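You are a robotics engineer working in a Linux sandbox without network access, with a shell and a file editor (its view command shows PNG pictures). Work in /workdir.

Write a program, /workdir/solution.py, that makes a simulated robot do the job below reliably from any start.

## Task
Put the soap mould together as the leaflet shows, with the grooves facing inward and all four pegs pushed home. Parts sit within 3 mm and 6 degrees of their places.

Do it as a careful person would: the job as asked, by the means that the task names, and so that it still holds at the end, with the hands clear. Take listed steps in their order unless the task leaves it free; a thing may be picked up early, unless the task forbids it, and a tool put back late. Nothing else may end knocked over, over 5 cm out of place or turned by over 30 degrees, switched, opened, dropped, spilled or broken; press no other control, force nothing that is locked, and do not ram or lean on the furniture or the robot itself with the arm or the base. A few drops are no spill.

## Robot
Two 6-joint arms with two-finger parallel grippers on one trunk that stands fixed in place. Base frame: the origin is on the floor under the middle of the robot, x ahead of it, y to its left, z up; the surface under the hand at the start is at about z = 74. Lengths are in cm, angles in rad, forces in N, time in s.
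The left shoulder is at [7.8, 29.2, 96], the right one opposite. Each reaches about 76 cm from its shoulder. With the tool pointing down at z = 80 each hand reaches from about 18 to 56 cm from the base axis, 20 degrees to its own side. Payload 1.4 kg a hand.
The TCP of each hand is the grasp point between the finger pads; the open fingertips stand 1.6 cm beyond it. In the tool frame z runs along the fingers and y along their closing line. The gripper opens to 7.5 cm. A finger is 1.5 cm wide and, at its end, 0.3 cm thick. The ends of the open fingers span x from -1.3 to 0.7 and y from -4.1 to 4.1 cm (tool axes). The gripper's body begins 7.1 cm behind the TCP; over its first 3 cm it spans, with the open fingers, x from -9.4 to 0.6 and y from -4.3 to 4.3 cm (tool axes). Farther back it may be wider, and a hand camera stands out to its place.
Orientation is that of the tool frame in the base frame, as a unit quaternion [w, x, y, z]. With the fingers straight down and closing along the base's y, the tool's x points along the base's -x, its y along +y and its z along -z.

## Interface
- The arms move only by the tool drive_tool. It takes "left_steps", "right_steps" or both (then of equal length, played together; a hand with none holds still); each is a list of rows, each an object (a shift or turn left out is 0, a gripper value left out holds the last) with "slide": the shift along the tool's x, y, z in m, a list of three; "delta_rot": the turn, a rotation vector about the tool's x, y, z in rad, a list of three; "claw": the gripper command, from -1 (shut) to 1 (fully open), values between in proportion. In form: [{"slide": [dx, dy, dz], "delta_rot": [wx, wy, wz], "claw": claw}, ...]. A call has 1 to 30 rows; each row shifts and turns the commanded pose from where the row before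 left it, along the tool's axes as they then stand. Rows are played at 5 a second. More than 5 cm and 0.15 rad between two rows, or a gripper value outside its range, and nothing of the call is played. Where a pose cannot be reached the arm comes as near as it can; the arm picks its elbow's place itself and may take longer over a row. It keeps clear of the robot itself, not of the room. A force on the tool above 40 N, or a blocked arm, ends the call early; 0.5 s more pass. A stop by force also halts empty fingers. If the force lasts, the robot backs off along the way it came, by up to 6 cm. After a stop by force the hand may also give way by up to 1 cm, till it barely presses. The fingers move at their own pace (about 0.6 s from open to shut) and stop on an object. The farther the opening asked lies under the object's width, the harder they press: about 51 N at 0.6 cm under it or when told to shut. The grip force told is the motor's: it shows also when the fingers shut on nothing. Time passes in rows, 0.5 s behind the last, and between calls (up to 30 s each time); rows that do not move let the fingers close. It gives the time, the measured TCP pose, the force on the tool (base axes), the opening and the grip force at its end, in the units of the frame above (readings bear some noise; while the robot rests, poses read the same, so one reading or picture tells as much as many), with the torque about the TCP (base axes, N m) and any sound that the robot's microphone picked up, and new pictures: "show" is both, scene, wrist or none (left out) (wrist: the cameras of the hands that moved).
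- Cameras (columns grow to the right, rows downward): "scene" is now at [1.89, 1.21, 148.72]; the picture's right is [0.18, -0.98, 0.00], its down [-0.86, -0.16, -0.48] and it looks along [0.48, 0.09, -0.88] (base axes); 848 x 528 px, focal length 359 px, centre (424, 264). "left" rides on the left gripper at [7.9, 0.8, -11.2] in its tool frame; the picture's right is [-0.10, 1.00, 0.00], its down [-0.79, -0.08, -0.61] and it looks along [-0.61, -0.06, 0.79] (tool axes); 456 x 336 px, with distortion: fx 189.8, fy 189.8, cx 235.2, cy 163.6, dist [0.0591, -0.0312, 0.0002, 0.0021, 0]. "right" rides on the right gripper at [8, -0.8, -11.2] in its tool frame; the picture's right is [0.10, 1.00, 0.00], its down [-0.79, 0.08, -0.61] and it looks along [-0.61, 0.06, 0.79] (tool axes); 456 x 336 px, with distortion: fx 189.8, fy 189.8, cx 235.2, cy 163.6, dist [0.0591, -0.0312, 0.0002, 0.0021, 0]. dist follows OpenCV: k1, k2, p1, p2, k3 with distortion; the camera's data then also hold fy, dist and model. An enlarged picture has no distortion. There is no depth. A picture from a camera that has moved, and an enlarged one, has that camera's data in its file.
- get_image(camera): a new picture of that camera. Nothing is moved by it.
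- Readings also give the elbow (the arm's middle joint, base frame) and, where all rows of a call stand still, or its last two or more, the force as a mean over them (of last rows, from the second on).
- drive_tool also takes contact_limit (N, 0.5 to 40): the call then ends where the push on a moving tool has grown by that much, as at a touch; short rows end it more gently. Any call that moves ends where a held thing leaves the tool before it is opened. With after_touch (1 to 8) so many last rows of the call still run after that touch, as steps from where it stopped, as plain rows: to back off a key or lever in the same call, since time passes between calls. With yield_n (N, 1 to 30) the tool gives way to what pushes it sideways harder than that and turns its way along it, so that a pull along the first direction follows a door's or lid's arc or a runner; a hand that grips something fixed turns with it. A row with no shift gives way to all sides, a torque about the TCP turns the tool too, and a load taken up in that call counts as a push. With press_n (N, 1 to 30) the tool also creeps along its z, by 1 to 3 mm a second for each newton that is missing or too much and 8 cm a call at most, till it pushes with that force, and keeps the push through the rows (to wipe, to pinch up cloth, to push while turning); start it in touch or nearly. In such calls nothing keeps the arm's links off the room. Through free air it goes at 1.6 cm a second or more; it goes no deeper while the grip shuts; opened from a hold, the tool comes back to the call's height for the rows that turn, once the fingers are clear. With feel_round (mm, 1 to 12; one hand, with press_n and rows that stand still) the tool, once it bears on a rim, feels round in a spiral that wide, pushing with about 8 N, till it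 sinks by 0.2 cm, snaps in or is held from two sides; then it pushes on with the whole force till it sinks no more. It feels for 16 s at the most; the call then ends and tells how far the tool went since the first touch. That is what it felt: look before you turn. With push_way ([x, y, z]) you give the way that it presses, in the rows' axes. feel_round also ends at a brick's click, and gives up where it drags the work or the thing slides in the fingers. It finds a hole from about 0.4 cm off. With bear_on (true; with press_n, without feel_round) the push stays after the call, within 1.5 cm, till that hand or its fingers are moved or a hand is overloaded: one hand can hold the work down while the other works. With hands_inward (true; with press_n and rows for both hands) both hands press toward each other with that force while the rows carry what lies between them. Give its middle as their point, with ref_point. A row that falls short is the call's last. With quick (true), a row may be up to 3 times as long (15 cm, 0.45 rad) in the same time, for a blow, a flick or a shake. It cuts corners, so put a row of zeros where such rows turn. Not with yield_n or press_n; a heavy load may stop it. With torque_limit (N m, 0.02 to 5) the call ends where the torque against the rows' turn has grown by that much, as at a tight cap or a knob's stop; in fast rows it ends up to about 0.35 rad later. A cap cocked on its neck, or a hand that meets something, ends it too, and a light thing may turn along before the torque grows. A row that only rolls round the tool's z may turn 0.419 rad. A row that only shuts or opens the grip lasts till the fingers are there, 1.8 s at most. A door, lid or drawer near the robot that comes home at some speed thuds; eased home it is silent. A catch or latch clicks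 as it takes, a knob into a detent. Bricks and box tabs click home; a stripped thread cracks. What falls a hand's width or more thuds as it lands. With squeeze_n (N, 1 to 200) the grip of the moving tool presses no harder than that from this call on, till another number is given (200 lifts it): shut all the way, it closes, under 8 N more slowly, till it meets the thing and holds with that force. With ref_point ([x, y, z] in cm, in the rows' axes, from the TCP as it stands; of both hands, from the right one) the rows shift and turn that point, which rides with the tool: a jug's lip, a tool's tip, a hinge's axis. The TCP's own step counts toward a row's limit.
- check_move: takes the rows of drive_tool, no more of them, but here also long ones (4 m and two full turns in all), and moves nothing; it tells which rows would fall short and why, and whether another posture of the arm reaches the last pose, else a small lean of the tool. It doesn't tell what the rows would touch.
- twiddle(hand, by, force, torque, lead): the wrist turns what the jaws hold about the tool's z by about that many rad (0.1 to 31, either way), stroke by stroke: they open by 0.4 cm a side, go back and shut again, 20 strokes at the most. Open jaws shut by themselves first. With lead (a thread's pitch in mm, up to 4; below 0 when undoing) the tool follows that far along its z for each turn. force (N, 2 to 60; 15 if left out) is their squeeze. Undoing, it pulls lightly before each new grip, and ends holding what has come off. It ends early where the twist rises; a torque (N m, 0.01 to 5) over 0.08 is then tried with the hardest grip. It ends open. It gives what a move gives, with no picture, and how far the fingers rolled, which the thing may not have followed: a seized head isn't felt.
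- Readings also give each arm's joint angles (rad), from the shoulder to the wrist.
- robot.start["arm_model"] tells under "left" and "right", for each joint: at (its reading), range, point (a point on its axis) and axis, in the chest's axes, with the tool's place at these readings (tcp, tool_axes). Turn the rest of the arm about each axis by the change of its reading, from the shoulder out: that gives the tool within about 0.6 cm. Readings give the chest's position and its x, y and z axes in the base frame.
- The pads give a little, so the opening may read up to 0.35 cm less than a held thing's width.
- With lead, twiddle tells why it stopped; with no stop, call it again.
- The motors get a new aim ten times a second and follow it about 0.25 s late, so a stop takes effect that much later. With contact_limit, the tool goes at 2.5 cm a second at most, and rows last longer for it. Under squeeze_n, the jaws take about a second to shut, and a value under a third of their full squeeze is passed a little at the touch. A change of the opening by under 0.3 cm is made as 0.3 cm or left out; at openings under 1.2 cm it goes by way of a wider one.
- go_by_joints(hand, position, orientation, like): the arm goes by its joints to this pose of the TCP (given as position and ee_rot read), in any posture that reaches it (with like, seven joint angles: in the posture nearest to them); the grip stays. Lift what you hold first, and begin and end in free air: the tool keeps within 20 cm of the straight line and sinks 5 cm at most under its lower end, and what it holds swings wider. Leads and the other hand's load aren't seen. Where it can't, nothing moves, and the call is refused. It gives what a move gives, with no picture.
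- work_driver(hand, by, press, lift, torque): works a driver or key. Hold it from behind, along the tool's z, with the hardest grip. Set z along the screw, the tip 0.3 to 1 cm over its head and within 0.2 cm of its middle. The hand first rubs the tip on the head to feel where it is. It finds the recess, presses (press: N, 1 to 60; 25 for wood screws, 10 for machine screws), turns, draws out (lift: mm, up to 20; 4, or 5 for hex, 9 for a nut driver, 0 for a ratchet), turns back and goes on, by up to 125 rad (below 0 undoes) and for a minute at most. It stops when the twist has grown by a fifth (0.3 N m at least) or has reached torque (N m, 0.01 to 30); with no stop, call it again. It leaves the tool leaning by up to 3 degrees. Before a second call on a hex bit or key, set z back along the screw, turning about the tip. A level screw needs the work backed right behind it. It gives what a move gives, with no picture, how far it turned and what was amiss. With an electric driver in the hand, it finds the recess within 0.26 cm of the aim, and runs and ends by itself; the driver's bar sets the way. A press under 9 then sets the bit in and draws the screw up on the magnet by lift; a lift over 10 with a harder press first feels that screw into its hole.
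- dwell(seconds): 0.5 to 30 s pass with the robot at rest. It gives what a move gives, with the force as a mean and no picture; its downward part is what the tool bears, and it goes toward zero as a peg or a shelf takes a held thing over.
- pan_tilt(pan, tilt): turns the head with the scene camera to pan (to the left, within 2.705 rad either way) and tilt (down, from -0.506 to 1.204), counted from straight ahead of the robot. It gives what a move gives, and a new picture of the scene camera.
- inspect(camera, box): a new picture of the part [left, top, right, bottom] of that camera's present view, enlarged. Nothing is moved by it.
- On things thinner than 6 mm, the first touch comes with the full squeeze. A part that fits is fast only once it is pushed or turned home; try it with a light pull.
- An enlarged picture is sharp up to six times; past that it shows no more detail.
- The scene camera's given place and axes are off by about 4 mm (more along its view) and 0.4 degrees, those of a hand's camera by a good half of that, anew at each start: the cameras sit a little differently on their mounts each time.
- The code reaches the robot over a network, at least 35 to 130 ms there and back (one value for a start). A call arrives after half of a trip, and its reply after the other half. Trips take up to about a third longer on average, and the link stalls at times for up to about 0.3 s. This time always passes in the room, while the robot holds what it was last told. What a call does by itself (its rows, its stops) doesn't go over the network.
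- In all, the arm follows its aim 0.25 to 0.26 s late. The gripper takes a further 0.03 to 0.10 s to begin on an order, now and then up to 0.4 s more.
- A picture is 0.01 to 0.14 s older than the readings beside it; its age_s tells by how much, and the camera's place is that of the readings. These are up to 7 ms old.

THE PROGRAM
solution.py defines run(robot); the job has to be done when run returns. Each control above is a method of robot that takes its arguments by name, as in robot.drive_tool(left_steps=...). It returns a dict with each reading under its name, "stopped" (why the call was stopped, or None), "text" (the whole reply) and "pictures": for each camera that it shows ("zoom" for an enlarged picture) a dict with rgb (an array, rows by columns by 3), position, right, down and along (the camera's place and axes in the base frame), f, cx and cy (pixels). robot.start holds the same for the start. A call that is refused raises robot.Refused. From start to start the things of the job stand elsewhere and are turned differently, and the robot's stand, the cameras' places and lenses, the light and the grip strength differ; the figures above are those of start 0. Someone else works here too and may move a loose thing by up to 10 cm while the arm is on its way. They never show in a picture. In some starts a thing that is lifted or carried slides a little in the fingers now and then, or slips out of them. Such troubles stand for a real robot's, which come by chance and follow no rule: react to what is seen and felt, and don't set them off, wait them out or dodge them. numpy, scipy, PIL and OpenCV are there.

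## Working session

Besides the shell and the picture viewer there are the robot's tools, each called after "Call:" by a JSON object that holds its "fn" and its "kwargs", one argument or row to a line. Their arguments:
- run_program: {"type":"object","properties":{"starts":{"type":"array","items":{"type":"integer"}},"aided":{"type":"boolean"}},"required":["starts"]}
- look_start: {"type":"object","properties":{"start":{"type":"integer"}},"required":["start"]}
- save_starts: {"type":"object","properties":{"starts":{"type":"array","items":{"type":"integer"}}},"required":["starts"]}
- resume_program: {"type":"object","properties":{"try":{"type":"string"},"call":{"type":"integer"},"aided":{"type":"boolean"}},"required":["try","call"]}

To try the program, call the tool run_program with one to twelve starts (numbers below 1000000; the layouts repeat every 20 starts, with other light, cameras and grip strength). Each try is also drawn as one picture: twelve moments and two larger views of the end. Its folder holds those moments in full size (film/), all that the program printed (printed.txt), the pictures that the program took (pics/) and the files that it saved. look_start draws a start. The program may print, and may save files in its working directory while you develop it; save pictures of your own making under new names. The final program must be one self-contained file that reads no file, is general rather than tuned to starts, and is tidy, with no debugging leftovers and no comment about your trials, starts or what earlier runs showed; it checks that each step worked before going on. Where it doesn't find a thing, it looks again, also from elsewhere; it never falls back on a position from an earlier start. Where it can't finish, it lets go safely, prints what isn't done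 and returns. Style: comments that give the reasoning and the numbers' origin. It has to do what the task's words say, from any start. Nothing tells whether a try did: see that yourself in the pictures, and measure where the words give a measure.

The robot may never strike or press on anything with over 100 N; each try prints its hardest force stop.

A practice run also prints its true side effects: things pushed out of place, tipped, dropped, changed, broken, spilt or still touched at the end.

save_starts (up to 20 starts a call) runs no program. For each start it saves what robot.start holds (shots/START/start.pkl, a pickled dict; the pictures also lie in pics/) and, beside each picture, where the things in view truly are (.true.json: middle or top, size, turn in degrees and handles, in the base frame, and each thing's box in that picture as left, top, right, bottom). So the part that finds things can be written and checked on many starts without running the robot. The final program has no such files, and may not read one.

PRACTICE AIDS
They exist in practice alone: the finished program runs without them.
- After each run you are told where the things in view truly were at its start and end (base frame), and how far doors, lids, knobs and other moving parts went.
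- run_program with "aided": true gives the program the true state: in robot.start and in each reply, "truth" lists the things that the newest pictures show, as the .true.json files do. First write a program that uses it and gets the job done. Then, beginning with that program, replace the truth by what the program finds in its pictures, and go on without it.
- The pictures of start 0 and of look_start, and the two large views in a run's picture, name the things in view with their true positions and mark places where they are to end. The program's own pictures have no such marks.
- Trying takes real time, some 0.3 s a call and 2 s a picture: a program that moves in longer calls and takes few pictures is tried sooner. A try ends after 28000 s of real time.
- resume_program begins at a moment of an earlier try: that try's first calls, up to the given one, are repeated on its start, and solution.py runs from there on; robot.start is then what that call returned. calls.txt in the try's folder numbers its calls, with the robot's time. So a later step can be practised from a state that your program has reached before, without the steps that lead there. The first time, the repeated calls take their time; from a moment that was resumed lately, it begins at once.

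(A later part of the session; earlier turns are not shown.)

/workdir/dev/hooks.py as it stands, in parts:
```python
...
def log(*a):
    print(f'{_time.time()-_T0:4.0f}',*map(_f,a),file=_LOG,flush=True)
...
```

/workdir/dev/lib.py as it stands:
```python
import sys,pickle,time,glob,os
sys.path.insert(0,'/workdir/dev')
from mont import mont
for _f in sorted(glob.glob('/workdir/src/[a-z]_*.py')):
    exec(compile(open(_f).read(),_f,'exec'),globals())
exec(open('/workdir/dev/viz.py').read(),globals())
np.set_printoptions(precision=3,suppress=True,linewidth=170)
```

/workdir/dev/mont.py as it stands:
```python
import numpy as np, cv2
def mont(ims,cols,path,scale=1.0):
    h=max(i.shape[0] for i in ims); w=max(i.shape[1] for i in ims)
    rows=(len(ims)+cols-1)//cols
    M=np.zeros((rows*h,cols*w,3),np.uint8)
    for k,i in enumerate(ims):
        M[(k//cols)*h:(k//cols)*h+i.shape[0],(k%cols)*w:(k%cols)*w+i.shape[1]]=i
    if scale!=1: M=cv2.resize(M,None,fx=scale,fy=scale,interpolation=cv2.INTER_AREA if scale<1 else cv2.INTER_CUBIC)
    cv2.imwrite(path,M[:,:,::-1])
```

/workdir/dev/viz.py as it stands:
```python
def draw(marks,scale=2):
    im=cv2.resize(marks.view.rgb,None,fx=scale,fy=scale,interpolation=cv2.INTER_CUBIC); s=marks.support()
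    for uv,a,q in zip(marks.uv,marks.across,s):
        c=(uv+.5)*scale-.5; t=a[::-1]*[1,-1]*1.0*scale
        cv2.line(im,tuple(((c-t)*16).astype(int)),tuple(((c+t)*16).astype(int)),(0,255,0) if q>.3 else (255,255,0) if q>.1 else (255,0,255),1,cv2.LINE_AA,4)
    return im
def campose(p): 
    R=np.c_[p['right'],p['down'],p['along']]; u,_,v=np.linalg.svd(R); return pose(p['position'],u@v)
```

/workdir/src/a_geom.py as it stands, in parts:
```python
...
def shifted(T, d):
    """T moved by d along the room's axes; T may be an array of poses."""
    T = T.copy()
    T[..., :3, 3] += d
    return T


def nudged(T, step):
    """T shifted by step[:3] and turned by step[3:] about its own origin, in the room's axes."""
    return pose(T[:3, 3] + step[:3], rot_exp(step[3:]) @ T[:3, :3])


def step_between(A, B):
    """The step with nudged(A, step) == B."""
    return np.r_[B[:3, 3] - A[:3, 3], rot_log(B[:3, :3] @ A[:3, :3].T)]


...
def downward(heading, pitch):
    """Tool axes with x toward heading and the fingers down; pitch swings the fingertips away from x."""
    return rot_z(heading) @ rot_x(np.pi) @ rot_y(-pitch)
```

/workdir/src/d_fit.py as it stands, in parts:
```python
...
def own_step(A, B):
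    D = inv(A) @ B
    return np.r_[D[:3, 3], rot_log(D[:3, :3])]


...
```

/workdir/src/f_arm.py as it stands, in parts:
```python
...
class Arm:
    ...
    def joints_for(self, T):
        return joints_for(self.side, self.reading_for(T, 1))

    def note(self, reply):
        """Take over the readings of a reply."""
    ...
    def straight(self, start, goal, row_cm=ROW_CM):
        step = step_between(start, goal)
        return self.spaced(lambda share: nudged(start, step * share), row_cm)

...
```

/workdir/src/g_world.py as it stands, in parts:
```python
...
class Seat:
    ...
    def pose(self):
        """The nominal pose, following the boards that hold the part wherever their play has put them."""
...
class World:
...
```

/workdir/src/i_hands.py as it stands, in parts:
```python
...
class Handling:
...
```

```bash
cd /workdir/runs/010_start0 && wc -l log.txt && head -75 log.txt | cut -c1-190
```

```text
174 log.txt
   3    move l 20 rows asked [-15.93 37.16 -2.86 |  1.4  -2.2  77.4] lag [-0.04  0.00  0.03 |  0.1  -0.1   0.1] F [-1, -1, -1] 
   5    move r 16 rows asked [-16.14 -12.47  2.63 | -1.2  -2.3 -77.1] lag [ 0.01  0.03  0.01 | -0.3  -0.0   0.1] F [0, 0, -1] 
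  18 {'base': np.float64(0.784451241556585), 'long rack': np.float64(0.6336500975492019), 'short rack': np.float64(0.6334087511525753), 'side board 1': np.float64(0.5913306263582881), 'side 
  25    move l 20 rows open 7.5 gap 7.50 asked [29.17 -28.29 -10.18 |  5.0  -6.6 -81.3] lag [-0.06 -0.09 -0.04 |  0.0   0.4  -0.1] F [-2, 0, 0] 
  26    look 1 l un 238 sup 0.60 0.69 hand [-0.17 -0.37 -0.34 |  1.0  -2.5   0.6]
  26 mount [ 0.22 -0.17  0.01 |  0.0   0.0  -0.0] (np.float64(0.4939819148163068), 80) error [-0.64 -0.13  0.41 | -0.8  -2.5  -0.8]
  29    move l 20 rows asked [-29.07 28.38 10.19 | -4.7   6.3  81.4] lag [ 0.02  0.03 -0.36 |  0.0  -0.2  -0.1] F [1, 1, 1] 
  33    move r 29 rows open 7.5 gap 7.50 asked [24.49 54.88 -10.16 | -2.5  -8.5 120.9] lag [ 0.05 -0.04  0.28 |  0.4   0.1  -0.0] F [-2, -2, 0] 
  34    look 2 r un 251 sup 0.61 0.69 hand [ 0.03  0.19 -0.06 |  0.5  -1.4  -1.9]
  34 mount [-0.21 -0.40  0.08 |  0.1  -0.0  -0.0] (np.float64(0.1881244742614842), 80) error [-0.45  0.49  0.08 | -0.9  -1.4   1.8]
  36 HOP end board 1 right at 0, heading 180, pitch 10 -> a free place at (27, -9) 8.00
  39    move r 13 rows open 3.2 gap 3.16 asked [ 9.54 -5.90 -5.12 | -1.0   1.6 -48.4] lag [ 0.04  0.09  0.09 |  0.1  -0.2   0.3] F [1, 0, 0] 
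  40    look 3 r un 29 sup 0.60 0.66 hand [ 0.01 -0.32 -0.15 | -0.4   0.4  -0.0] end board 1 [ 0.01 -0.01  0.00 | -0.0  -0.0  -0.1] 0.59
  41    move r 6 rows asked [ 0.37  0.20 -4.41 | -0.5  -0.1  -0.4] lag [-0.12 -0.07 -0.07 |  0.2   0.3   0.0] F [0, -1, 0] 
  42    look 4 r un 5 sup 0.54 0.66 hand [-0.02 -0.05  0.02 | -0.0  -0.0   0.0] end board 1 [-0.01  0.01  0.00 | -0.0   0.0   0.0] 0.53
  43    move r 2 rows open 0.0 gap 1.77 asked [ 0.12  0.07  0.07 | -0.2  -0.3  -0.0] lag [-0.13  0.02 -0.10 | -0.0   0.3  -0.3] F [-1, -1, 1] 
  45    move r 2 rows asked [ 0.00  0.00  0.80 |  0.0   0.0  -0.0] lag [-0.06 -0.06 -0.18 | -0.0  -0.0   0.0] F [2, 1, -2] 
  54    move r 29 rows asked [-19.05 -2.65  1.20 |  1.6   0.7  93.2] lag [ 0.09 -0.07  0.15 | -0.3  -0.1  -0.2] F [0, 0, -1] 
  55    look 5 r un 53 sup 0.53 0.38 0.38 0.61 hand [-0.44  0.16  0.11 |  1.0   0.1  -0.3] end board 1 [ 0.07  0.07  0.05 |  0.7  -0.2  -0.0] 0.45
  57    move r 2 rows asked [ 0.06 -0.44 -1.66 |  0.2   0.4   0.1] lag [-0.00  0.05  0.07 | -0.2  -0.4  -0.3] F [-1, 0, 0] 
  58    look 6 r un 2 sup 0.53 0.51 0.45 0.64 hand [-0.00 -0.03  0.02 | -0.1  -0.1  -0.0] end board 1 [-0.07  0.00 -0.02 | -0.0   0.1   0.1] 0.53
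  58 hover [-0.01 -0.05  0.04 | -0.3   0.1  -0.1] 0.07
  60    move r 2 rows asked [-0.02  0.00 -0.44 |  0.1   0.3   0.1] lag [ 0.03 -0.06  0.07 |  0.1   0.3   0.3] F [-2, -1, 5] 
  61    look 7 r un 1 sup 0.54 0.50 0.45 0.63 hand [-0.03 -0.01 -0.01 |  0.1  -0.1  -0.0] end board 1 [ 0.01 -0.01  0.02 | -0.1  -0.0  -0.1] 0.53
  61 home [-0.02 -0.03  0.00 |  0.1  -0.2   0.2] None [-1.70 -1.30 4.60]
  63    move r 2 rows open 3.2 gap 3.16 asked [-0.03  0.06 -0.07 | -0.1  -0.3  -0.3] lag [-0.02 -0.06 -0.08 | -0.0   0.4   0.3] F [0, 0, 0] 
  63    move r 4 rows asked [-0.02 -0.34  3.17 |  0.0   0.0  -0.0] lag [ 0.07  0.12 -0.05 |  0.1  -0.1  -0.1] F [0, 0, -1] 
  64 HOP end board 1 left at 0, heading 0, pitch 10 -> end board at (13, 0) 4.00
  69    move r 32 rows asked [-15.42 -45.83 16.43 | -3.2   9.2 -165.2] lag [ 0.15 -0.10 -0.09 | -0.0  -0.2   0.4] F [0, 0, 1] 
  74    move l 37 rows open 3.2 gap 3.18 asked [15.44 -63.82 -14.93 | -1.1  -7.1 -166.3] lag [ 0.14  0.04  0.40 | -0.4  -0.2   0.4] F [-1, 0, 0] 
  75    look 8 l un 201 sup 0.58 0.55 hand [-0.81 -0.45  0.52 | -0.2   0.9   0.1] end board 1 [-0.02 -0.03  0.00 | -0.0  -0.0   0.2] 0.54
  75    move l 1 rows asked [ 0.31  0.85 -1.04 | -0.5   0.5  -0.1] lag [-0.06 -0.04 -0.17 |  0.4   0.0  -0.3] F [1, -4, -1] 
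  76    look 9 l un 2 sup 0.55 0.53 hand [ 0.03  0.02  0.03 |  0.0   0.1   0.0] end board 1 [ 0.00  0.00  0.00 | -0.0   0.0   0.0] 0.53
  77    move l 4 rows asked [ 0.05 -0.33 -2.97 | -0.5  -0.0   0.3] lag [ 0.02 -0.01  0.16 | -0.2   0.2  -0.2] F [0, 0, 0] 
  78    look 10 l un 3 sup 0.47 0.53 hand [ 0.01  0.04  0.00 | -0.2  -0.1  -0.1] end board 1 [-0.00 -0.01  0.00 | -0.0  -0.0   0.0] 0.46
  79    move l 2 rows open 0.0 gap 1.77 asked [-0.02  0.01 -0.16 |  0.2  -0.2   0.2] lag [ 0.01  0.02  0.13 | -0.2   0.2  -0.2] F [0, 1, 0] 
  80    move l 1 rows asked [-0.00  0.00  0.80 |  0.0  -0.0  -0.0] lag [-0.05  0.05 -0.29 |  0.2   0.1   0.1] F [-1, 0, -2] 
  88    move l 28 rows asked [11.62 36.93  3.13 |  0.9  -0.9  92.3] lag [-0.09 -0.13  0.19 | -0.2   0.2  -0.2] F [-1, 0, 0] 
  89    look 11 l un 72 sup 0.53 0.47 0.54 hand [ 0.42  0.80 -0.58 |  0.8  -0.7  -0.1] end board 1 [-0.05 -0.02 -0.01 |  0.1   0.0   0.1] 0.49
  91    move l 3 rows asked [ 0.60 -0.67 -2.17 |  1.0   0.5   0.1] lag [ 0.03  0.09 -0.06 | -0.0  -0.1  -0.0] F [-2, 0, 0] 
  93    look 12 l un 3 sup 0.49 0.46 0.48 hand [-0.00  0.08  0.02 | -0.0   0.2  -0.2] end board 1 [ 0.02  0.03  0.05 | -0.0  -0.0   0.0] 0.41
  93 hover [-0.01 -0.14 -0.03 |  0.0  -0.1   0.2] 0.17
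  94    move l 1 rows asked [-0.02 -0.14  0.02 |  0.0  -0.1  -0.2] lag [-0.00  0.02 -0.01 | -0.1   0.1   0.2] F [-1, 1, 0] 
  95    look 13 l un 0 sup 0.50 0.47 0.47 hand [-0.06 -0.00  0.10 |  0.0  -0.1  -0.0] end board 1 [ 0.04 -0.03  0.03 | -0.1  -0.1  -0.1] 0.41
  95 hover [-0.03 -0.02 -0.07 |  0.1  -0.1   0.2] 0.04
  96    move l 2 rows asked [-0.04 -0.03 -0.58 |  0.1  -0.1  -0.2] lag [ 0.05 -0.04  0.07 | -0.1  -0.0   0.1] F [1, 0, -2] 
  98    look 14 l un 1 sup 0.49 0.46 0.51 hand [ 0.06  0.01 -0.04 | -0.1   0.1   0.0] end board 1 [-0.04  0.01 -0.03 | -0.1   0.2   0.1] 0.44
  98 tried [-0.01  0.04  0.07 | -0.1   0.1   0.2] 0.06 [0.08 0.06] [1.30 0.40 -2.10]
  99    move l 2 rows asked [-0.00  0.05 -0.42 | -0.1   0.1  -0.2] lag [-0.07 -0.03  0.15 |  0.2  -0.3   0.3] F [0, 0, 2] 
 101    look 15 l un 0 sup 0.49 0.49 0.51 hand [-0.06 -0.03  0.02 |  0.1  -0.2  -0.0] end board 1 [ 0.01 -0.01  0.06 |  0.1  -0.2  -0.1] 0.46
 101 home [-0.02  0.03  0.11 | -0.1   0.3   0.2] None [0.40 -0.50 2.40]
 102    move l 2 rows open 3.2 gap 3.16 asked [ 0.07  0.03 -0.15 | -0.2   0.3  -0.3] lag [-0.11 -0.03 -0.01 |  0.2  -0.1   0.3] F [-1, 0, 1] 
 102    move l 4 rows asked [-0.36 -0.02  3.17 |  0.0  -0.0  -0.0] lag [ 0.13  0.02 -0.20 |  0.0  -0.1  -0.0] F [0, 0, -1] 
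 103 HOP end board 2 right at 0, heading 180, pitch 15 -> end board at (-13, 0) 4.04
 105    move l 20 rows asked [-27.67 27.15 15.30 | -4.8   3.9  74.2] lag [ 0.06  0.26  0.07 |  0.2   0.1  -0.1] F [0, -1, 0] 
 109    move r 27 rows open 3.2 gap 3.16 asked [33.26 43.78 -15.08 | -6.9  -8.7  77.7] lag [-0.01 -0.15  0.15 |  0.3   0.4  -0.0] F [-1, 0, 1] 
 110    look 16 r un 196 sup 0.61 0.63 hand [ 0.12 -0.50 -0.16 | -0.2   0.9   0.1] end board 2 [ 0.01 -0.01  0.00 | -0.0  -0.0  -0.0] 0.59
 110    move r 1 rows asked [ 0.14  0.65 -1.27 | -0.5  -1.3   0.0] lag [ 0.04 -0.06 -0.03 |  0.1   0.0   0.1] F [0, 0, 0] 
 111    look 17 r un 2 sup 0.62 0.63 hand [-0.08 -0.20 -0.03 |  0.1   0.0   0.2] end board 2 [-0.00 -0.00  0.00 | -0.0  -0.0   0.0] 0.62
 112    move r 4 rows asked [ 0.40  0.28 -3.15 | -0.1  -0.1   0.1] lag [ 0.03  0.15  0.01 |  0.2   0.1  -0.1] F [0, 1, 1] 
 113    look 18 r un 3 sup 0.59 0.63 hand [-0.01 -0.00  0.04 | -0.0   0.0  -0.0] end board 2 [ 0.01 -0.00  0.00 | -0.0  -0.0   0.0] 0.58
 114    move r 2 rows open 0.0 gap 1.77 asked [-0.03 -0.15 -0.01 | -0.2  -0.1   0.1] lag [ 0.00  0.05 -0.17 | -0.2  -0.2  -0.4] F [2, 1, 1] 
 116    move r 2 rows asked [ 0.00  0.00  0.80 |  0.0   0.0  -0.0] lag [-0.07 -0.02 -0.17 | -0.0   0.2   0.1] F [0, 1, -2] 
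 121    move r 18 rows asked [-4.61 14.42  3.15 | -0.2  -0.1  -0.2] lag [-0.07  0.11  0.34 |  0.2   0.1   0.2] F [0, 0, 0] 
 122    look 19 r un 17 sup 0.55 0.42 0.70 hand [ 0.35  0.41  0.13 |  0.4   0.2  -0.3] end board 2 [ 0.07  0.01  0.23 | -0.1   0.1   0.1] 0.48
 123    move r 2 rows asked [ 0.32 -0.57 -1.86 |  0.4  -0.5  -0.5] lag [ 0.01  0.02 -0.08 | -0.4   0.1  -0.1] F [-4, -3, -1] 
 125    look 20 r un 2 sup 0.51 0.35 0.68 hand [-0.01 -0.05 -0.02 | -0.1  -0.0   0.0] end board 2 [-0.03 -0.01 -0.02 | -0.0   0.0  -0.1] 0.40
 125 hover [-0.04 -0.07 -0.07 | -0.3   0.1  -0.3] 0.10
 126    move r 1 rows asked [ 0.03  0.04  0.07 |  0.3  -0.1   0.3] lag [ 0.03 -0.07 -0.18 | -0.1   0.0  -0.3] F [-2, -2, -2] 
 127    look 21 r un 0 sup 0.52 0.41 0.68 hand [ 0.02 -0.03  0.03 |  0.4   0.2  -0.1] end board 2 [ 0.04  0.02  0.08 | -0.2   0.0  -0.1] 0.42
 127 hover [ 0.04 -0.13 -0.13 | -0.6   0.2  -0.4] 0.18
 128    move r 1 rows asked [-0.06  0.07  0.13 |  0.6  -0.2   0.4] lag [ 0.06 -0.01  0.00 | -0.2  -0.1   0.1] F [2, 2, -1] 
 129    look 22 r un 0 sup 0.53 0.48 0.68 hand [-0.03 -0.01  0.03 | -0.1  -0.2   0.1] end board 2 [-0.05 -0.03 -0.09 |  0.2   0.1   0.1] 0.46
 129 hover [ 0.08 -0.05 -0.10 |  0.0  -0.2   0.2] 0.08
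 130    move r 1 rows asked [-0.06  0.05  0.11 | -0.0   0.2  -0.2] lag [ 0.03 -0.09 -0.03 |  0.0  -0.2   0.2] F [1, 1, -2] 
```

View /workdir/runs/010_start0/film.png

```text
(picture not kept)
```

```bash
cd /workdir/runs/010_start0 && tail -n +76 log.txt | grep -v '   look' | cut -c1-150 | sed 's/  */ /g'; tail -3 log.txt; ls | tail -8
```

```text
 132 hover [ 0.08 -0.08 -0.03 | -0.1 -0.3 0.1] 0.10
 133 move r 1 rows asked [-0.06 0.08 0.03 | 0.1 0.3 -0.1] lag [-0.05 0.01 0.01 | 0.0 -0.2 0.3] F [1, 1, -2] 
 134 hover [ 0.01 -0.00 0.02 | 0.2 -0.1 0.2] 0.03
 135 move r 3 rows asked [-0.00 0.02 -0.66 | -0.2 0.1 -0.2] lag [-0.02 0.10 0.18 | 0.0 0.2 -0.0] F [-1, -1, -1] 
 136 tried [ 0.02 0.03 0.23 | 0.1 0.1 -0.3] 0.06 [0.24 0.22] [-1.10 -1.00 -1.00]
 138 move r 2 rows asked [ 0.02 -0.12 0.48 | 0.2 -0.4 0.3] lag [-0.03 0.07 -0.04 | 0.2 0.0 -0.3] F [1, 1, -3] 
 138 move r 1 rows asked [-0.02 0.03 -0.02 | -0.4 0.3 0.3] lag [ 0.10 0.06 0.16 | 0.2 -0.2 -0.0] F [-3, -3, 0] 
 140 hover [ 0.12 0.09 0.19 | 0.1 0.0 0.0] 0.12
 140 move r 1 rows asked [-0.12 -0.08 -0.19 | -0.1 -0.0 -0.0] lag [-0.08 -0.11 -0.14 | -0.1 0.4 0.1] F [1, 1, -1] 
 142 hover [-0.15 -0.13 -0.22 | -0.1 0.3 0.0] 0.15
 143 move r 1 rows asked [ 0.12 0.12 0.21 | 0.1 -0.3 -0.0] lag [ 0.12 0.11 0.22 | 0.1 0.1 -0.0] F [-3, -3, -1] 
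 144 hover [ 0.14 0.11 0.24 | 0.1 0.0 0.1] 0.14
 145 move r 1 rows asked [-0.14 -0.10 -0.24 | -0.1 -0.0 -0.0] lag [-0.18 -0.06 -0.18 | -0.2 0.0 0.2] F [2, 0, -1] 
 146 hover [-0.18 -0.13 -0.24 | -0.2 0.1 0.1] 0.18
 147 move r 1 rows asked [ 0.16 0.13 0.24 | 0.2 -0.1 -0.1] lag [ 0.12 0.12 0.12 | 0.2 -0.1 0.0] F [-2, -3, -2] 
 148 hover [ 0.17 0.15 0.21 | 0.1 -0.2 0.1] 0.17
 150 move r 4 rows asked [-0.15 -0.15 -0.86 | -0.1 0.2 -0.1] lag [-0.03 -0.05 0.07 | -0.0 -0.2 0.1] F [0, -1, -1] 
 151 tried [-0.04 -0.02 0.06 | 0.1 -0.2 0.1] 0.04 [0.03 0.08] [0.10 -0.80 -0.90]
 152 move r 2 rows asked [ 0.05 0.03 -0.40 | -0.1 0.2 -0.1] lag [ 0.03 -0.06 0.14 | -0.0 -0.1 -0.3] F [1, 1, 1] 
 154 home [-0.02 -0.03 0.04 | -0.2 -0.1 -0.3] None [0.70 1.10 1.30]
 155 move r 2 rows open 3.2 gap 3.15 asked [-0.03 0.06 -0.14 | 0.0 0.1 0.3] lag [ 0.03 0.01 0.09 | -0.1 -0.1 -0.3] F [-1, 0, 0] 
 155 move r 4 rows asked [-0.53 -0.02 3.13 | -0.0 -0.0 0.0] lag [-0.00 0.01 -0.33 | -0.0 0.2 0.1] F [1, -1, 0] 
 156 HOP side board 1 left at 0, heading 0, pitch 20 -> side board at (0, -8) 4.23
 160 move r 33 rows asked [-28.90 -58.61 15.48 | 7.7 9.8 -77.8] lag [-0.21 -0.04 -0.13 | 0.1 -0.3 -0.1] F [1, 1, 0] 
 163 move l 22 rows open 2.8 gap 2.75 asked [34.78 -18.04 -16.24 | 10.0 -12.5 -77.9] lag [-0.04 -0.26 0.37 | -0.2 -0.0 -0.2] F [-1, 0, 0] 
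 164 move l 1 rows asked [ 0.21 0.04 -1.41 | 0.3 -0.1 0.6] lag [ 0.06 -0.05 -0.01 | -0.2 -0.4 -0.1] F [1, 1, 1] 
 166 move l 4 rows asked [ 0.60 0.03 -3.06 | 0.2 0.3 0.1] lag [-0.10 0.05 -0.04 | -0.1 0.4 -0.2] F [-1, 1, 1] 
 169 move l 2 rows open 0.0 gap 1.36 asked [ 0.10 -0.05 0.04 | 0.1 -0.4 0.2] lag [-0.11 0.03 -0.02 | -0.2 0.4 0.2] F [0, 0, 1] 
 170 move l 2 rows asked [ 0.00 -0.00 0.80 | -0.0 0.0 0.0] lag [-0.04 -0.06 -0.26 | 0.2 0.1 -0.1] F [1, 0, -1] 
 177 move l 27 rows asked [ 5.66 -21.11 3.76 | -2.7 1.0 -86.0] lag [ 0.05 0.13 0.29 | 0.2 -0.1 0.3] F [-1, 0, -1] 
 181 move l 4 rows asked [-0.15 0.43 -2.62 | -1.0 0.6 -0.4] lag [ 0.02 -0.01 -0.00 | 0.2 -0.3 0.1] F [0, 0, -1] 
 182 hover [-0.06 -0.05 0.01 | -0.6 -0.1 0.0] 0.06
 185 move l 3 rows asked [-0.66 0.03 0.00 | -0.1 0.6 -0.0] lag [ 0.37 -0.15 -0.05 | -0.1 -0.5 -0.3] F [-2, 1, -1] 
 186 tried [-0.07 -0.49 0.01 | -0.9 -0.1 -0.1] 0.07 [0.46 0.52] [-2.50 0.60 -0.70]
 188 move l 2 rows asked [ 0.29 0.12 0.05 | 0.2 -0.1 0.3] lag [ 0.02 -0.10 -0.03 | -0.1 0.2 -0.4] F [-3, 1, -1] 
 190 move l 1 rows asked [-0.09 0.06 -0.02 | -0.2 0.8 0.1] lag [ 0.10 -0.02 0.03 | 0.1 -0.2 -0.2] F [-2, 0, 0] 
 191 hover [-0.13 -0.04 -0.02 | -0.2 -0.0 -0.3] 0.13
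 193 move l 1 rows asked [-0.03 0.13 0.02 | -0.0 0.2 0.3] lag [ 0.03 0.01 -0.06 | -0.1 -0.2 0.1] F [-2, 0, 0] 
 194 hover [ 0.01 -0.05 -0.02 | -0.3 0.0 0.1] 0.03
 196 move l 3 rows asked [-0.67 -0.04 0.03 | -0.0 0.3 -0.0] lag [ 0.43 -0.01 0.00 | -0.1 -0.9 -0.3] F [3, -1, 3] 
 198 tried [ 0.06 -0.58 -0.00 | -1.0 -0.0 -0.0] 0.06 [0.57 0.59] [3.30 -1.20 2.70]
 200 move l 2 rows asked [ 0.24 0.05 -0.03 | 0.1 0.6 0.3] lag [-0.13 0.02 -0.01 | -0.1 0.7 -0.1] F [-4, 1, 1] 
 201 move l 1 rows asked [ 0.04 -0.12 0.06 | -0.1 -0.3 -0.2] lag [-0.09 0.01 -0.02 | 0.1 0.1 0.0] F [0, -1, 3] 
 202 hover [ 0.05 0.15 -0.02 | 0.1 -0.0 0.0] 0.05
 204 move l 2 rows asked [-0.51 -0.07 0.02 | -0.0 -0.1 -0.0] lag [ 0.38 -0.01 0.00 | 0.0 -0.9 -0.2] F [4, 0, 2] 
 206 tried [ 0.06 -0.48 -0.00 | -0.9 -0.1 -0.0] 0.06 [0.47 0.49] [3.50 -0.50 2.20]
 207 move l 2 rows asked [ 0.13 0.08 -0.02 | -0.0 1.0 0.2] lag [ 0.16 -0.01 0.03 | 0.0 -0.5 -0.1] F [0, 0, -1] 
 208 move l 1 rows asked [-0.05 -0.12 0.00 | -0.1 0.4 -0.1] lag [ 0.07 0.02 -0.02 | 0.1 0.1 0.0] F [-2, 0, -1] 
 210 hover [-0.08 -0.01 -0.02 | 0.1 -0.0 -0.1] 0.08
 211 move l 1 rows asked [-0.02 0.08 0.02 | -0.0 -0.1 0.1] lag [ 0.02 -0.00 0.04 | -0.1 0.1 0.1] F [4, 0, 1] 
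 212 hover [-0.08 -0.00 -0.02 | 0.2 -0.0 -0.1] 0.08
 214 move l 1 rows asked [-0.02 0.09 0.02 | -0.0 -0.2 0.1] lag [-0.00 -0.10 -0.05 | 0.0 0.2 -0.1] F [2, -2, 2] 
 215 hover [-0.09 -0.00 -0.03 | 0.1 -0.0 -0.1] 0.09
 216 move l 1 rows asked [-0.02 0.09 0.03 | 0.0 -0.1 0.1] lag [-0.01 0.07 -0.05 | -0.1 -0.7 0.0] F [1, -1, -1] 
 218 hover [ 0.04 -0.02 -0.01 | -0.7 0.0 0.1] 0.04
 220 move l 3 rows asked [-0.61 -0.08 0.02 | 0.0 0.7 -0.0] lag [ 0.11 0.02 0.02 | -0.1 -0.0 -0.1] F [4, 0, 0] 
 221 tried [ 0.13 -0.17 -0.02 | -0.2 -0.0 0.1] 0.13 [0.18 0.15] [3.80 -0.50 -0.20]
 227 move l 11 rows asked [-3.48 -0.28 0.02 | 0.0 0.1 -0.1] lag [ 0.09 0.04 -0.06 | -0.0 -0.2 -0.1] F [3, 0, 1] 
 228 home [ 0.07 -0.13 0.01 | -0.2 -0.1 0.2] None [2.70 -0.30 0.60]
 230 move l 2 rows open 2.8 gap 2.75 asked [-0.09 -0.04 0.06 | 0.0 0.2 0.1] lag [-0.05 0.06 -0.09 | 0.1 0.0 0.0] F [2, 0, 0] 
 231 move l 4 rows asked [ 0.01 0.68 3.08 | -0.0 0.0 0.0] lag [-0.11 -0.02 0.08 | 0.1 0.3 0.1] F [1, -1, 0] 
 231 HOP side board 2 left at -2, heading 0, pitch -5 -> side board at (0, 8) 6.86
 234 move l 20 rows open 2.8 gap 2.75 asked [-1.43 23.84 -0.25 | 22.5 18.6 84.3] lag [-0.04 -0.05 0.11 | -0.2 -0.2 -0.3] F [0, 1, 0] 
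 236 move l 6 rows asked [-0.09 -0.10 -4.16 | 1.2 0.9 0.4] lag [-0.02 -0.01 -0.07 | -0.1 0.3 0.2] F [-1, 0, 1] 
 238 move l 2 rows open 0.0 gap 1.36 asked [ 0.02 0.01 0.07 | 0.1 -0.3 -0.2] lag [-0.02 0.04 -0.06 | -0.4 0.1 0.2] F [-1, 0, 0] 
 240 move l 2 rows asked [ 0.00 -0.00 0.80 | 0.0 -0.0 -0.0] lag [ 0.12 0.00 -0.39 | 0.1 -0.2 -0.0] F [-1, 0, -2] 
 242 move l 29 rows asked [-18.79 -24.60 3.37 | 5.0 -2.1 92.1] lag [18.85 24.47 4.69 | -4.8 2.2 -92.2] F [2, 1, -1] 
 259 move l 40 rows asked [-18.68 -24.42 -7.01 | 4.9 -2.2 92.7] lag [ 0.43 1.44 0.47 | 4.6 -2.3 -3.6] F [0, 13, 30] 
 243    look 52 l un 9 sup 0.51 0.50 0.52 hand [-0.12  0.01  0.14 | -0.0   0.0  -0.0] side board 2 [ 0.01 -0.03 -0.01 |  0.1  -0.2  -0.3] 0.56
 259    move l 40 rows asked [-18.68 -24.42 -7.01 |  4.9  -2.2  92.7] lag [ 0.43  1.44  0.47 |  4.6  -2.3  -3.6] F [0, 13, 30] 
 261    look 53 l un 62 sup 0.06 0.01 0.10 hand [-0.07  0.82 -0.04 |  0.2   2.2  -3.6] side board 2 [ 0.03 -0.03 -0.05 |  0.4  -0.2  -0.0] 0.17
look049.jpg
look050.jpg
look051.jpg
look052.jpg
look053.jpg
pics
printed.txt
solution.py
```

```bash
cd /workdir/runs/010_start0 && tail -12 calls.txt | cut -c1-420; cat printed.txt | head -5
```

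```text
230 188.4 s inspect
231 189.8 s drive_tool
232 190.8 s drive_tool
233 192.3 s drive_tool
234 192.4 s inspect
235 192.4 s inspect
236 192.5 s inspect
237 199.3 s drive_tool
238 201.9 s drive_tool
239 201.9 s inspect
240 202.0 s inspect
241 202.0 s inspect
Traceback (most recent call last):
```

```bash
cd /workdir && cat > dev/build.py <<'E'
import glob,re,sys
def source(final):
    s='\n\n'.join(open(f).read().rstrip('\n')+'\n' for f in sorted(glob.glob('/workdir/src/[a-z]_*.py')))
    if final: s=''.join(l for l in s.splitlines(True) if not l.lstrip().startswith('log('))
    return s
if __name__=='__main__':
    if sys.argv[1:]==['final']: open('/workdir/solution.py','w').write(source(True))
    else:
        open('/workdir/dev/prog.py','w').write(source(False)+'\n'+open('/workdir/dev/viz.py').read().split('def campose')[0])
        open('/workdir/solution.py','w').write("import sys; sys.path.insert(0,'/workdir/dev')\nimport prog\nexec(compile(open('/workdir/dev/hooks.py').read(),'hooks','exec'),prog.__dict__)\nRESUME=%r\ndef run(robot): prog.dev_run(robot,RESUME)\n"%(sys.argv[1] if sys.argv[1:] else None))
E
cat > solution.py <<'E'
exec(open('/workdir/dev/lib.py').read(),globals())
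def run(robot):
    W=World(robot); H=Handling(W); a=W.arms[0]; out=[]; rng=np.random.default_rng(0)
    def go(T):
        rows=[]
        for P in T:
            st=own_step(a.aim,P); rows.append({'slide':(st[:3]/100).tolist(),'delta_rot':st[3:].tolist()}); a.aim=P
        r=robot.drive_tool(left_steps=rows); a.note(r); return r
    for P0 in (pose([45,15,92],downward(np.pi,.17)),pose([33,12,92],downward(np.pi/2+.1,.17))):
        go(a.straight(a.aim,P0)); out.append(('start',a.aim,a.reading))
        for i in range(50):
            d=np.r_[rng.normal(size=3)*rng.choice([.04,.12,.3]),rng.normal(size=3)*.002]-.3*step_between(P0,a.aim)
            go([nudged(a.aim,d)]); out.append(('step',a.aim,a.reading))
            if i%5==0: a.note(robot.dwell(seconds=1.0)); out.append(('dwell',a.aim,a.reading))
        for i in range(12):
            n=[1,2,4][i//4]; go([shifted(P0,UP*.5)]); out.append(('up',a.aim,a.reading)); go([shifted(P0,UP*.5*(1-(j+1)/n)) for j in range(n)]); out.append(('down',a.aim,a.reading))
    pickle.dump(out,open('data.pkl','wb'))
    go(a.straight(a.aim,pose([47,41,86],downward(np.pi,-.2))))
    P=a.straight(a.aim,pose([47,41,99],downward(np.pi,-.2)),2); print([joints_for('left',T).round(2).tolist() for T in P])
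    r=go(P+P[::-1]); print(r['stopped'],r['text'][:900],list(r))
E
```

```text
(no output)
```

Call:
{"fn": "run_program", "kwargs": {
  "starts": [0]
}}

```text
start 0: the program ran to its end; ended at 160 s after 172 calls; force stops 0; side effects: none; picture: runs/011_start0/film.png
truly, at the start (base frame, cm): soap mould base middle [40.9, 15.8, 74.9], turned -87.0 degrees; mould end board middle [46.6, -6.4, 77.6], turned -92.0 degrees; mould side board middle [47.9, 38.0, 76.5], turned -1.0 degrees; long divider middle [51.6, 46.5, 77.1], turned -7.0 degrees; top batten middle [67.5, 7.7, 74.6], turned -96.0 degrees; mould end board middle [46.2, -11.4, 77.6], turned -87.0 degrees; mould side board middle [45.5, 41.5, 76.5], turned 0.0 degrees; long divider middle [52.2, 50.7, 77.1], turned -7.0 degrees; top batten middle [47.2, 65.2, 74.6], turned -32.0 degrees; short divider middle [37.8, -21.5, 77.1], turned -73.0 degrees; mould peg middle [61.2, -20.8, 78.2], turned -116.0 degrees; short divider middle [38.9, -25.0, 77.1], turned -73.0 degrees; mould peg middle [59.5, -24.1, 78.2], turned -116.0 degrees; short divider middle [40.0, -28.6, 77.1], turned -73.0 degrees; mould peg middle [57.9, -27.4, 78.2], turned -116.0 degrees; short divider middle [41.1, -32.1, 77.1], turned -73.0 degrees
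truly, at the end (base frame, cm): soap mould base middle [40.9, 15.8, 74.9], turned -87.0 degrees; mould end board middle [46.6, -6.4, 77.6], turned -92.0 degrees; mould side board middle [47.9, 38.0, 76.5], turned -1.0 degrees; long divider middle [51.6, 46.5, 77.1], turned -7.0 degrees; top batten middle [67.5, 7.7, 74.6], turned -96.0 degrees; mould end board middle [46.2, -11.4, 77.6], turned -87.0 degrees; mould side board middle [45.5, 41.5, 76.5], turned 0.0 degrees; long divider middle [52.2, 50.7, 77.1], turned -7.0 degrees; top batten middle [47.2, 65.2, 74.6], turned -32.0 degrees; short divider middle [37.8, -21.5, 77.1], turned -73.0 degrees; mould peg middle [61.2, -20.8, 78.2], turned -116.0 degrees; short divider middle [38.9, -25.0, 77.1], turned -73.0 degrees; mould peg middle [59.5, -24.1, 78.2], turned -116.0 degrees; short divider middle [40.0, -28.6, 77.1], turned -73.0 degrees; mould peg middle [57.9, -27.4, 78.2], turned -116.0 degrees; short divider middle [41.1, -32.1, 77.1], turned -73.0 degrees
[[0.22, 1.17, 0.52, 1.65, -0.04, 0.22], [0.22, 1.21, 0.38, 1.75, -0.04, 0.22], [0.22, nan, nan, nan, -0.04, 0.22], [0.22, nan, nan, nan, -0.04, 0.22], [0.22, nan, nan, nan, -0.04, 0.22], [0.22, nan, nan, nan, -0.04, 0.22], [0.22, nan, nan, nan, -0.04, 0.22], [0.22, nan, nan, nan, -0.04, 0.22], [0.22, nan, nan, nan, -0.04, 0.22]]
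None t: 160.1
left_position: [46.43, 40.3, 86.67]
left_ee_rot: [-0.092, 0.015, 0.996, -0.002]
left_ft_force: [1.8, -0.1, 0.8]
left_moment: [-0.01, 0.0, 0.02]
left_finger_gap: 7.5
left_grasp_force: 0.0
left_joint angles: [-0.209, 1.058, 0.0, 0.733, 1.532, 1.607, -0.237]
left_elbow: [30.4, 35.19, 109.01]
left hand out of reach, approached as far as the arm can: row 2 (row 2: joint 4 at its end (1 is at the shoulder); short by 1.5 cm and 0.0 rad)
right_position: [27.94, -43.36, 95.72]
right_ee_rot: [0.0, 0.002, 1.0, -0.004]
right_ft_force: [0.7, 0.7, -0.5]
right_moment: [-0.02, 0.0, 0.04]
right_finger_gap: 7.5
right_grasp_force: 0.0
right_joint angles: [-0.466, 0.089, 0.0, 1.824, 1.225, 1.58, -0.461]
right_elbow: [9.9, -31.91, 122.29]
left joints allow a turn about the tool's z of: [1.745, -2.269]
chest position: [0.01, -0.02, 95.99]
chest axes: [[1.0, 0.0, 0.0], [0.0, 1.0, 0.0], [0.0, 0.0, 1.0] ['stopped', 'text', 't', 'left_position', 'left_ee_rot', 'left_ft_force', 'left_moment', 'left_finger_gap', 'left_grasp_force', 'left_joint angles', 'left_elbow', 'left hand out of reach, approached as far as the arm can', 'right_position', 'right_ee_rot', 'right_ft_force', 'right_moment', 'right_finger_gap', 'right_grasp_force', 'right_joint angles', 'right_elbow', "left joints allow a turn about the tool's z of", 'chest position', 'chest axes', 'head pan, tilt', 'pictures']
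```

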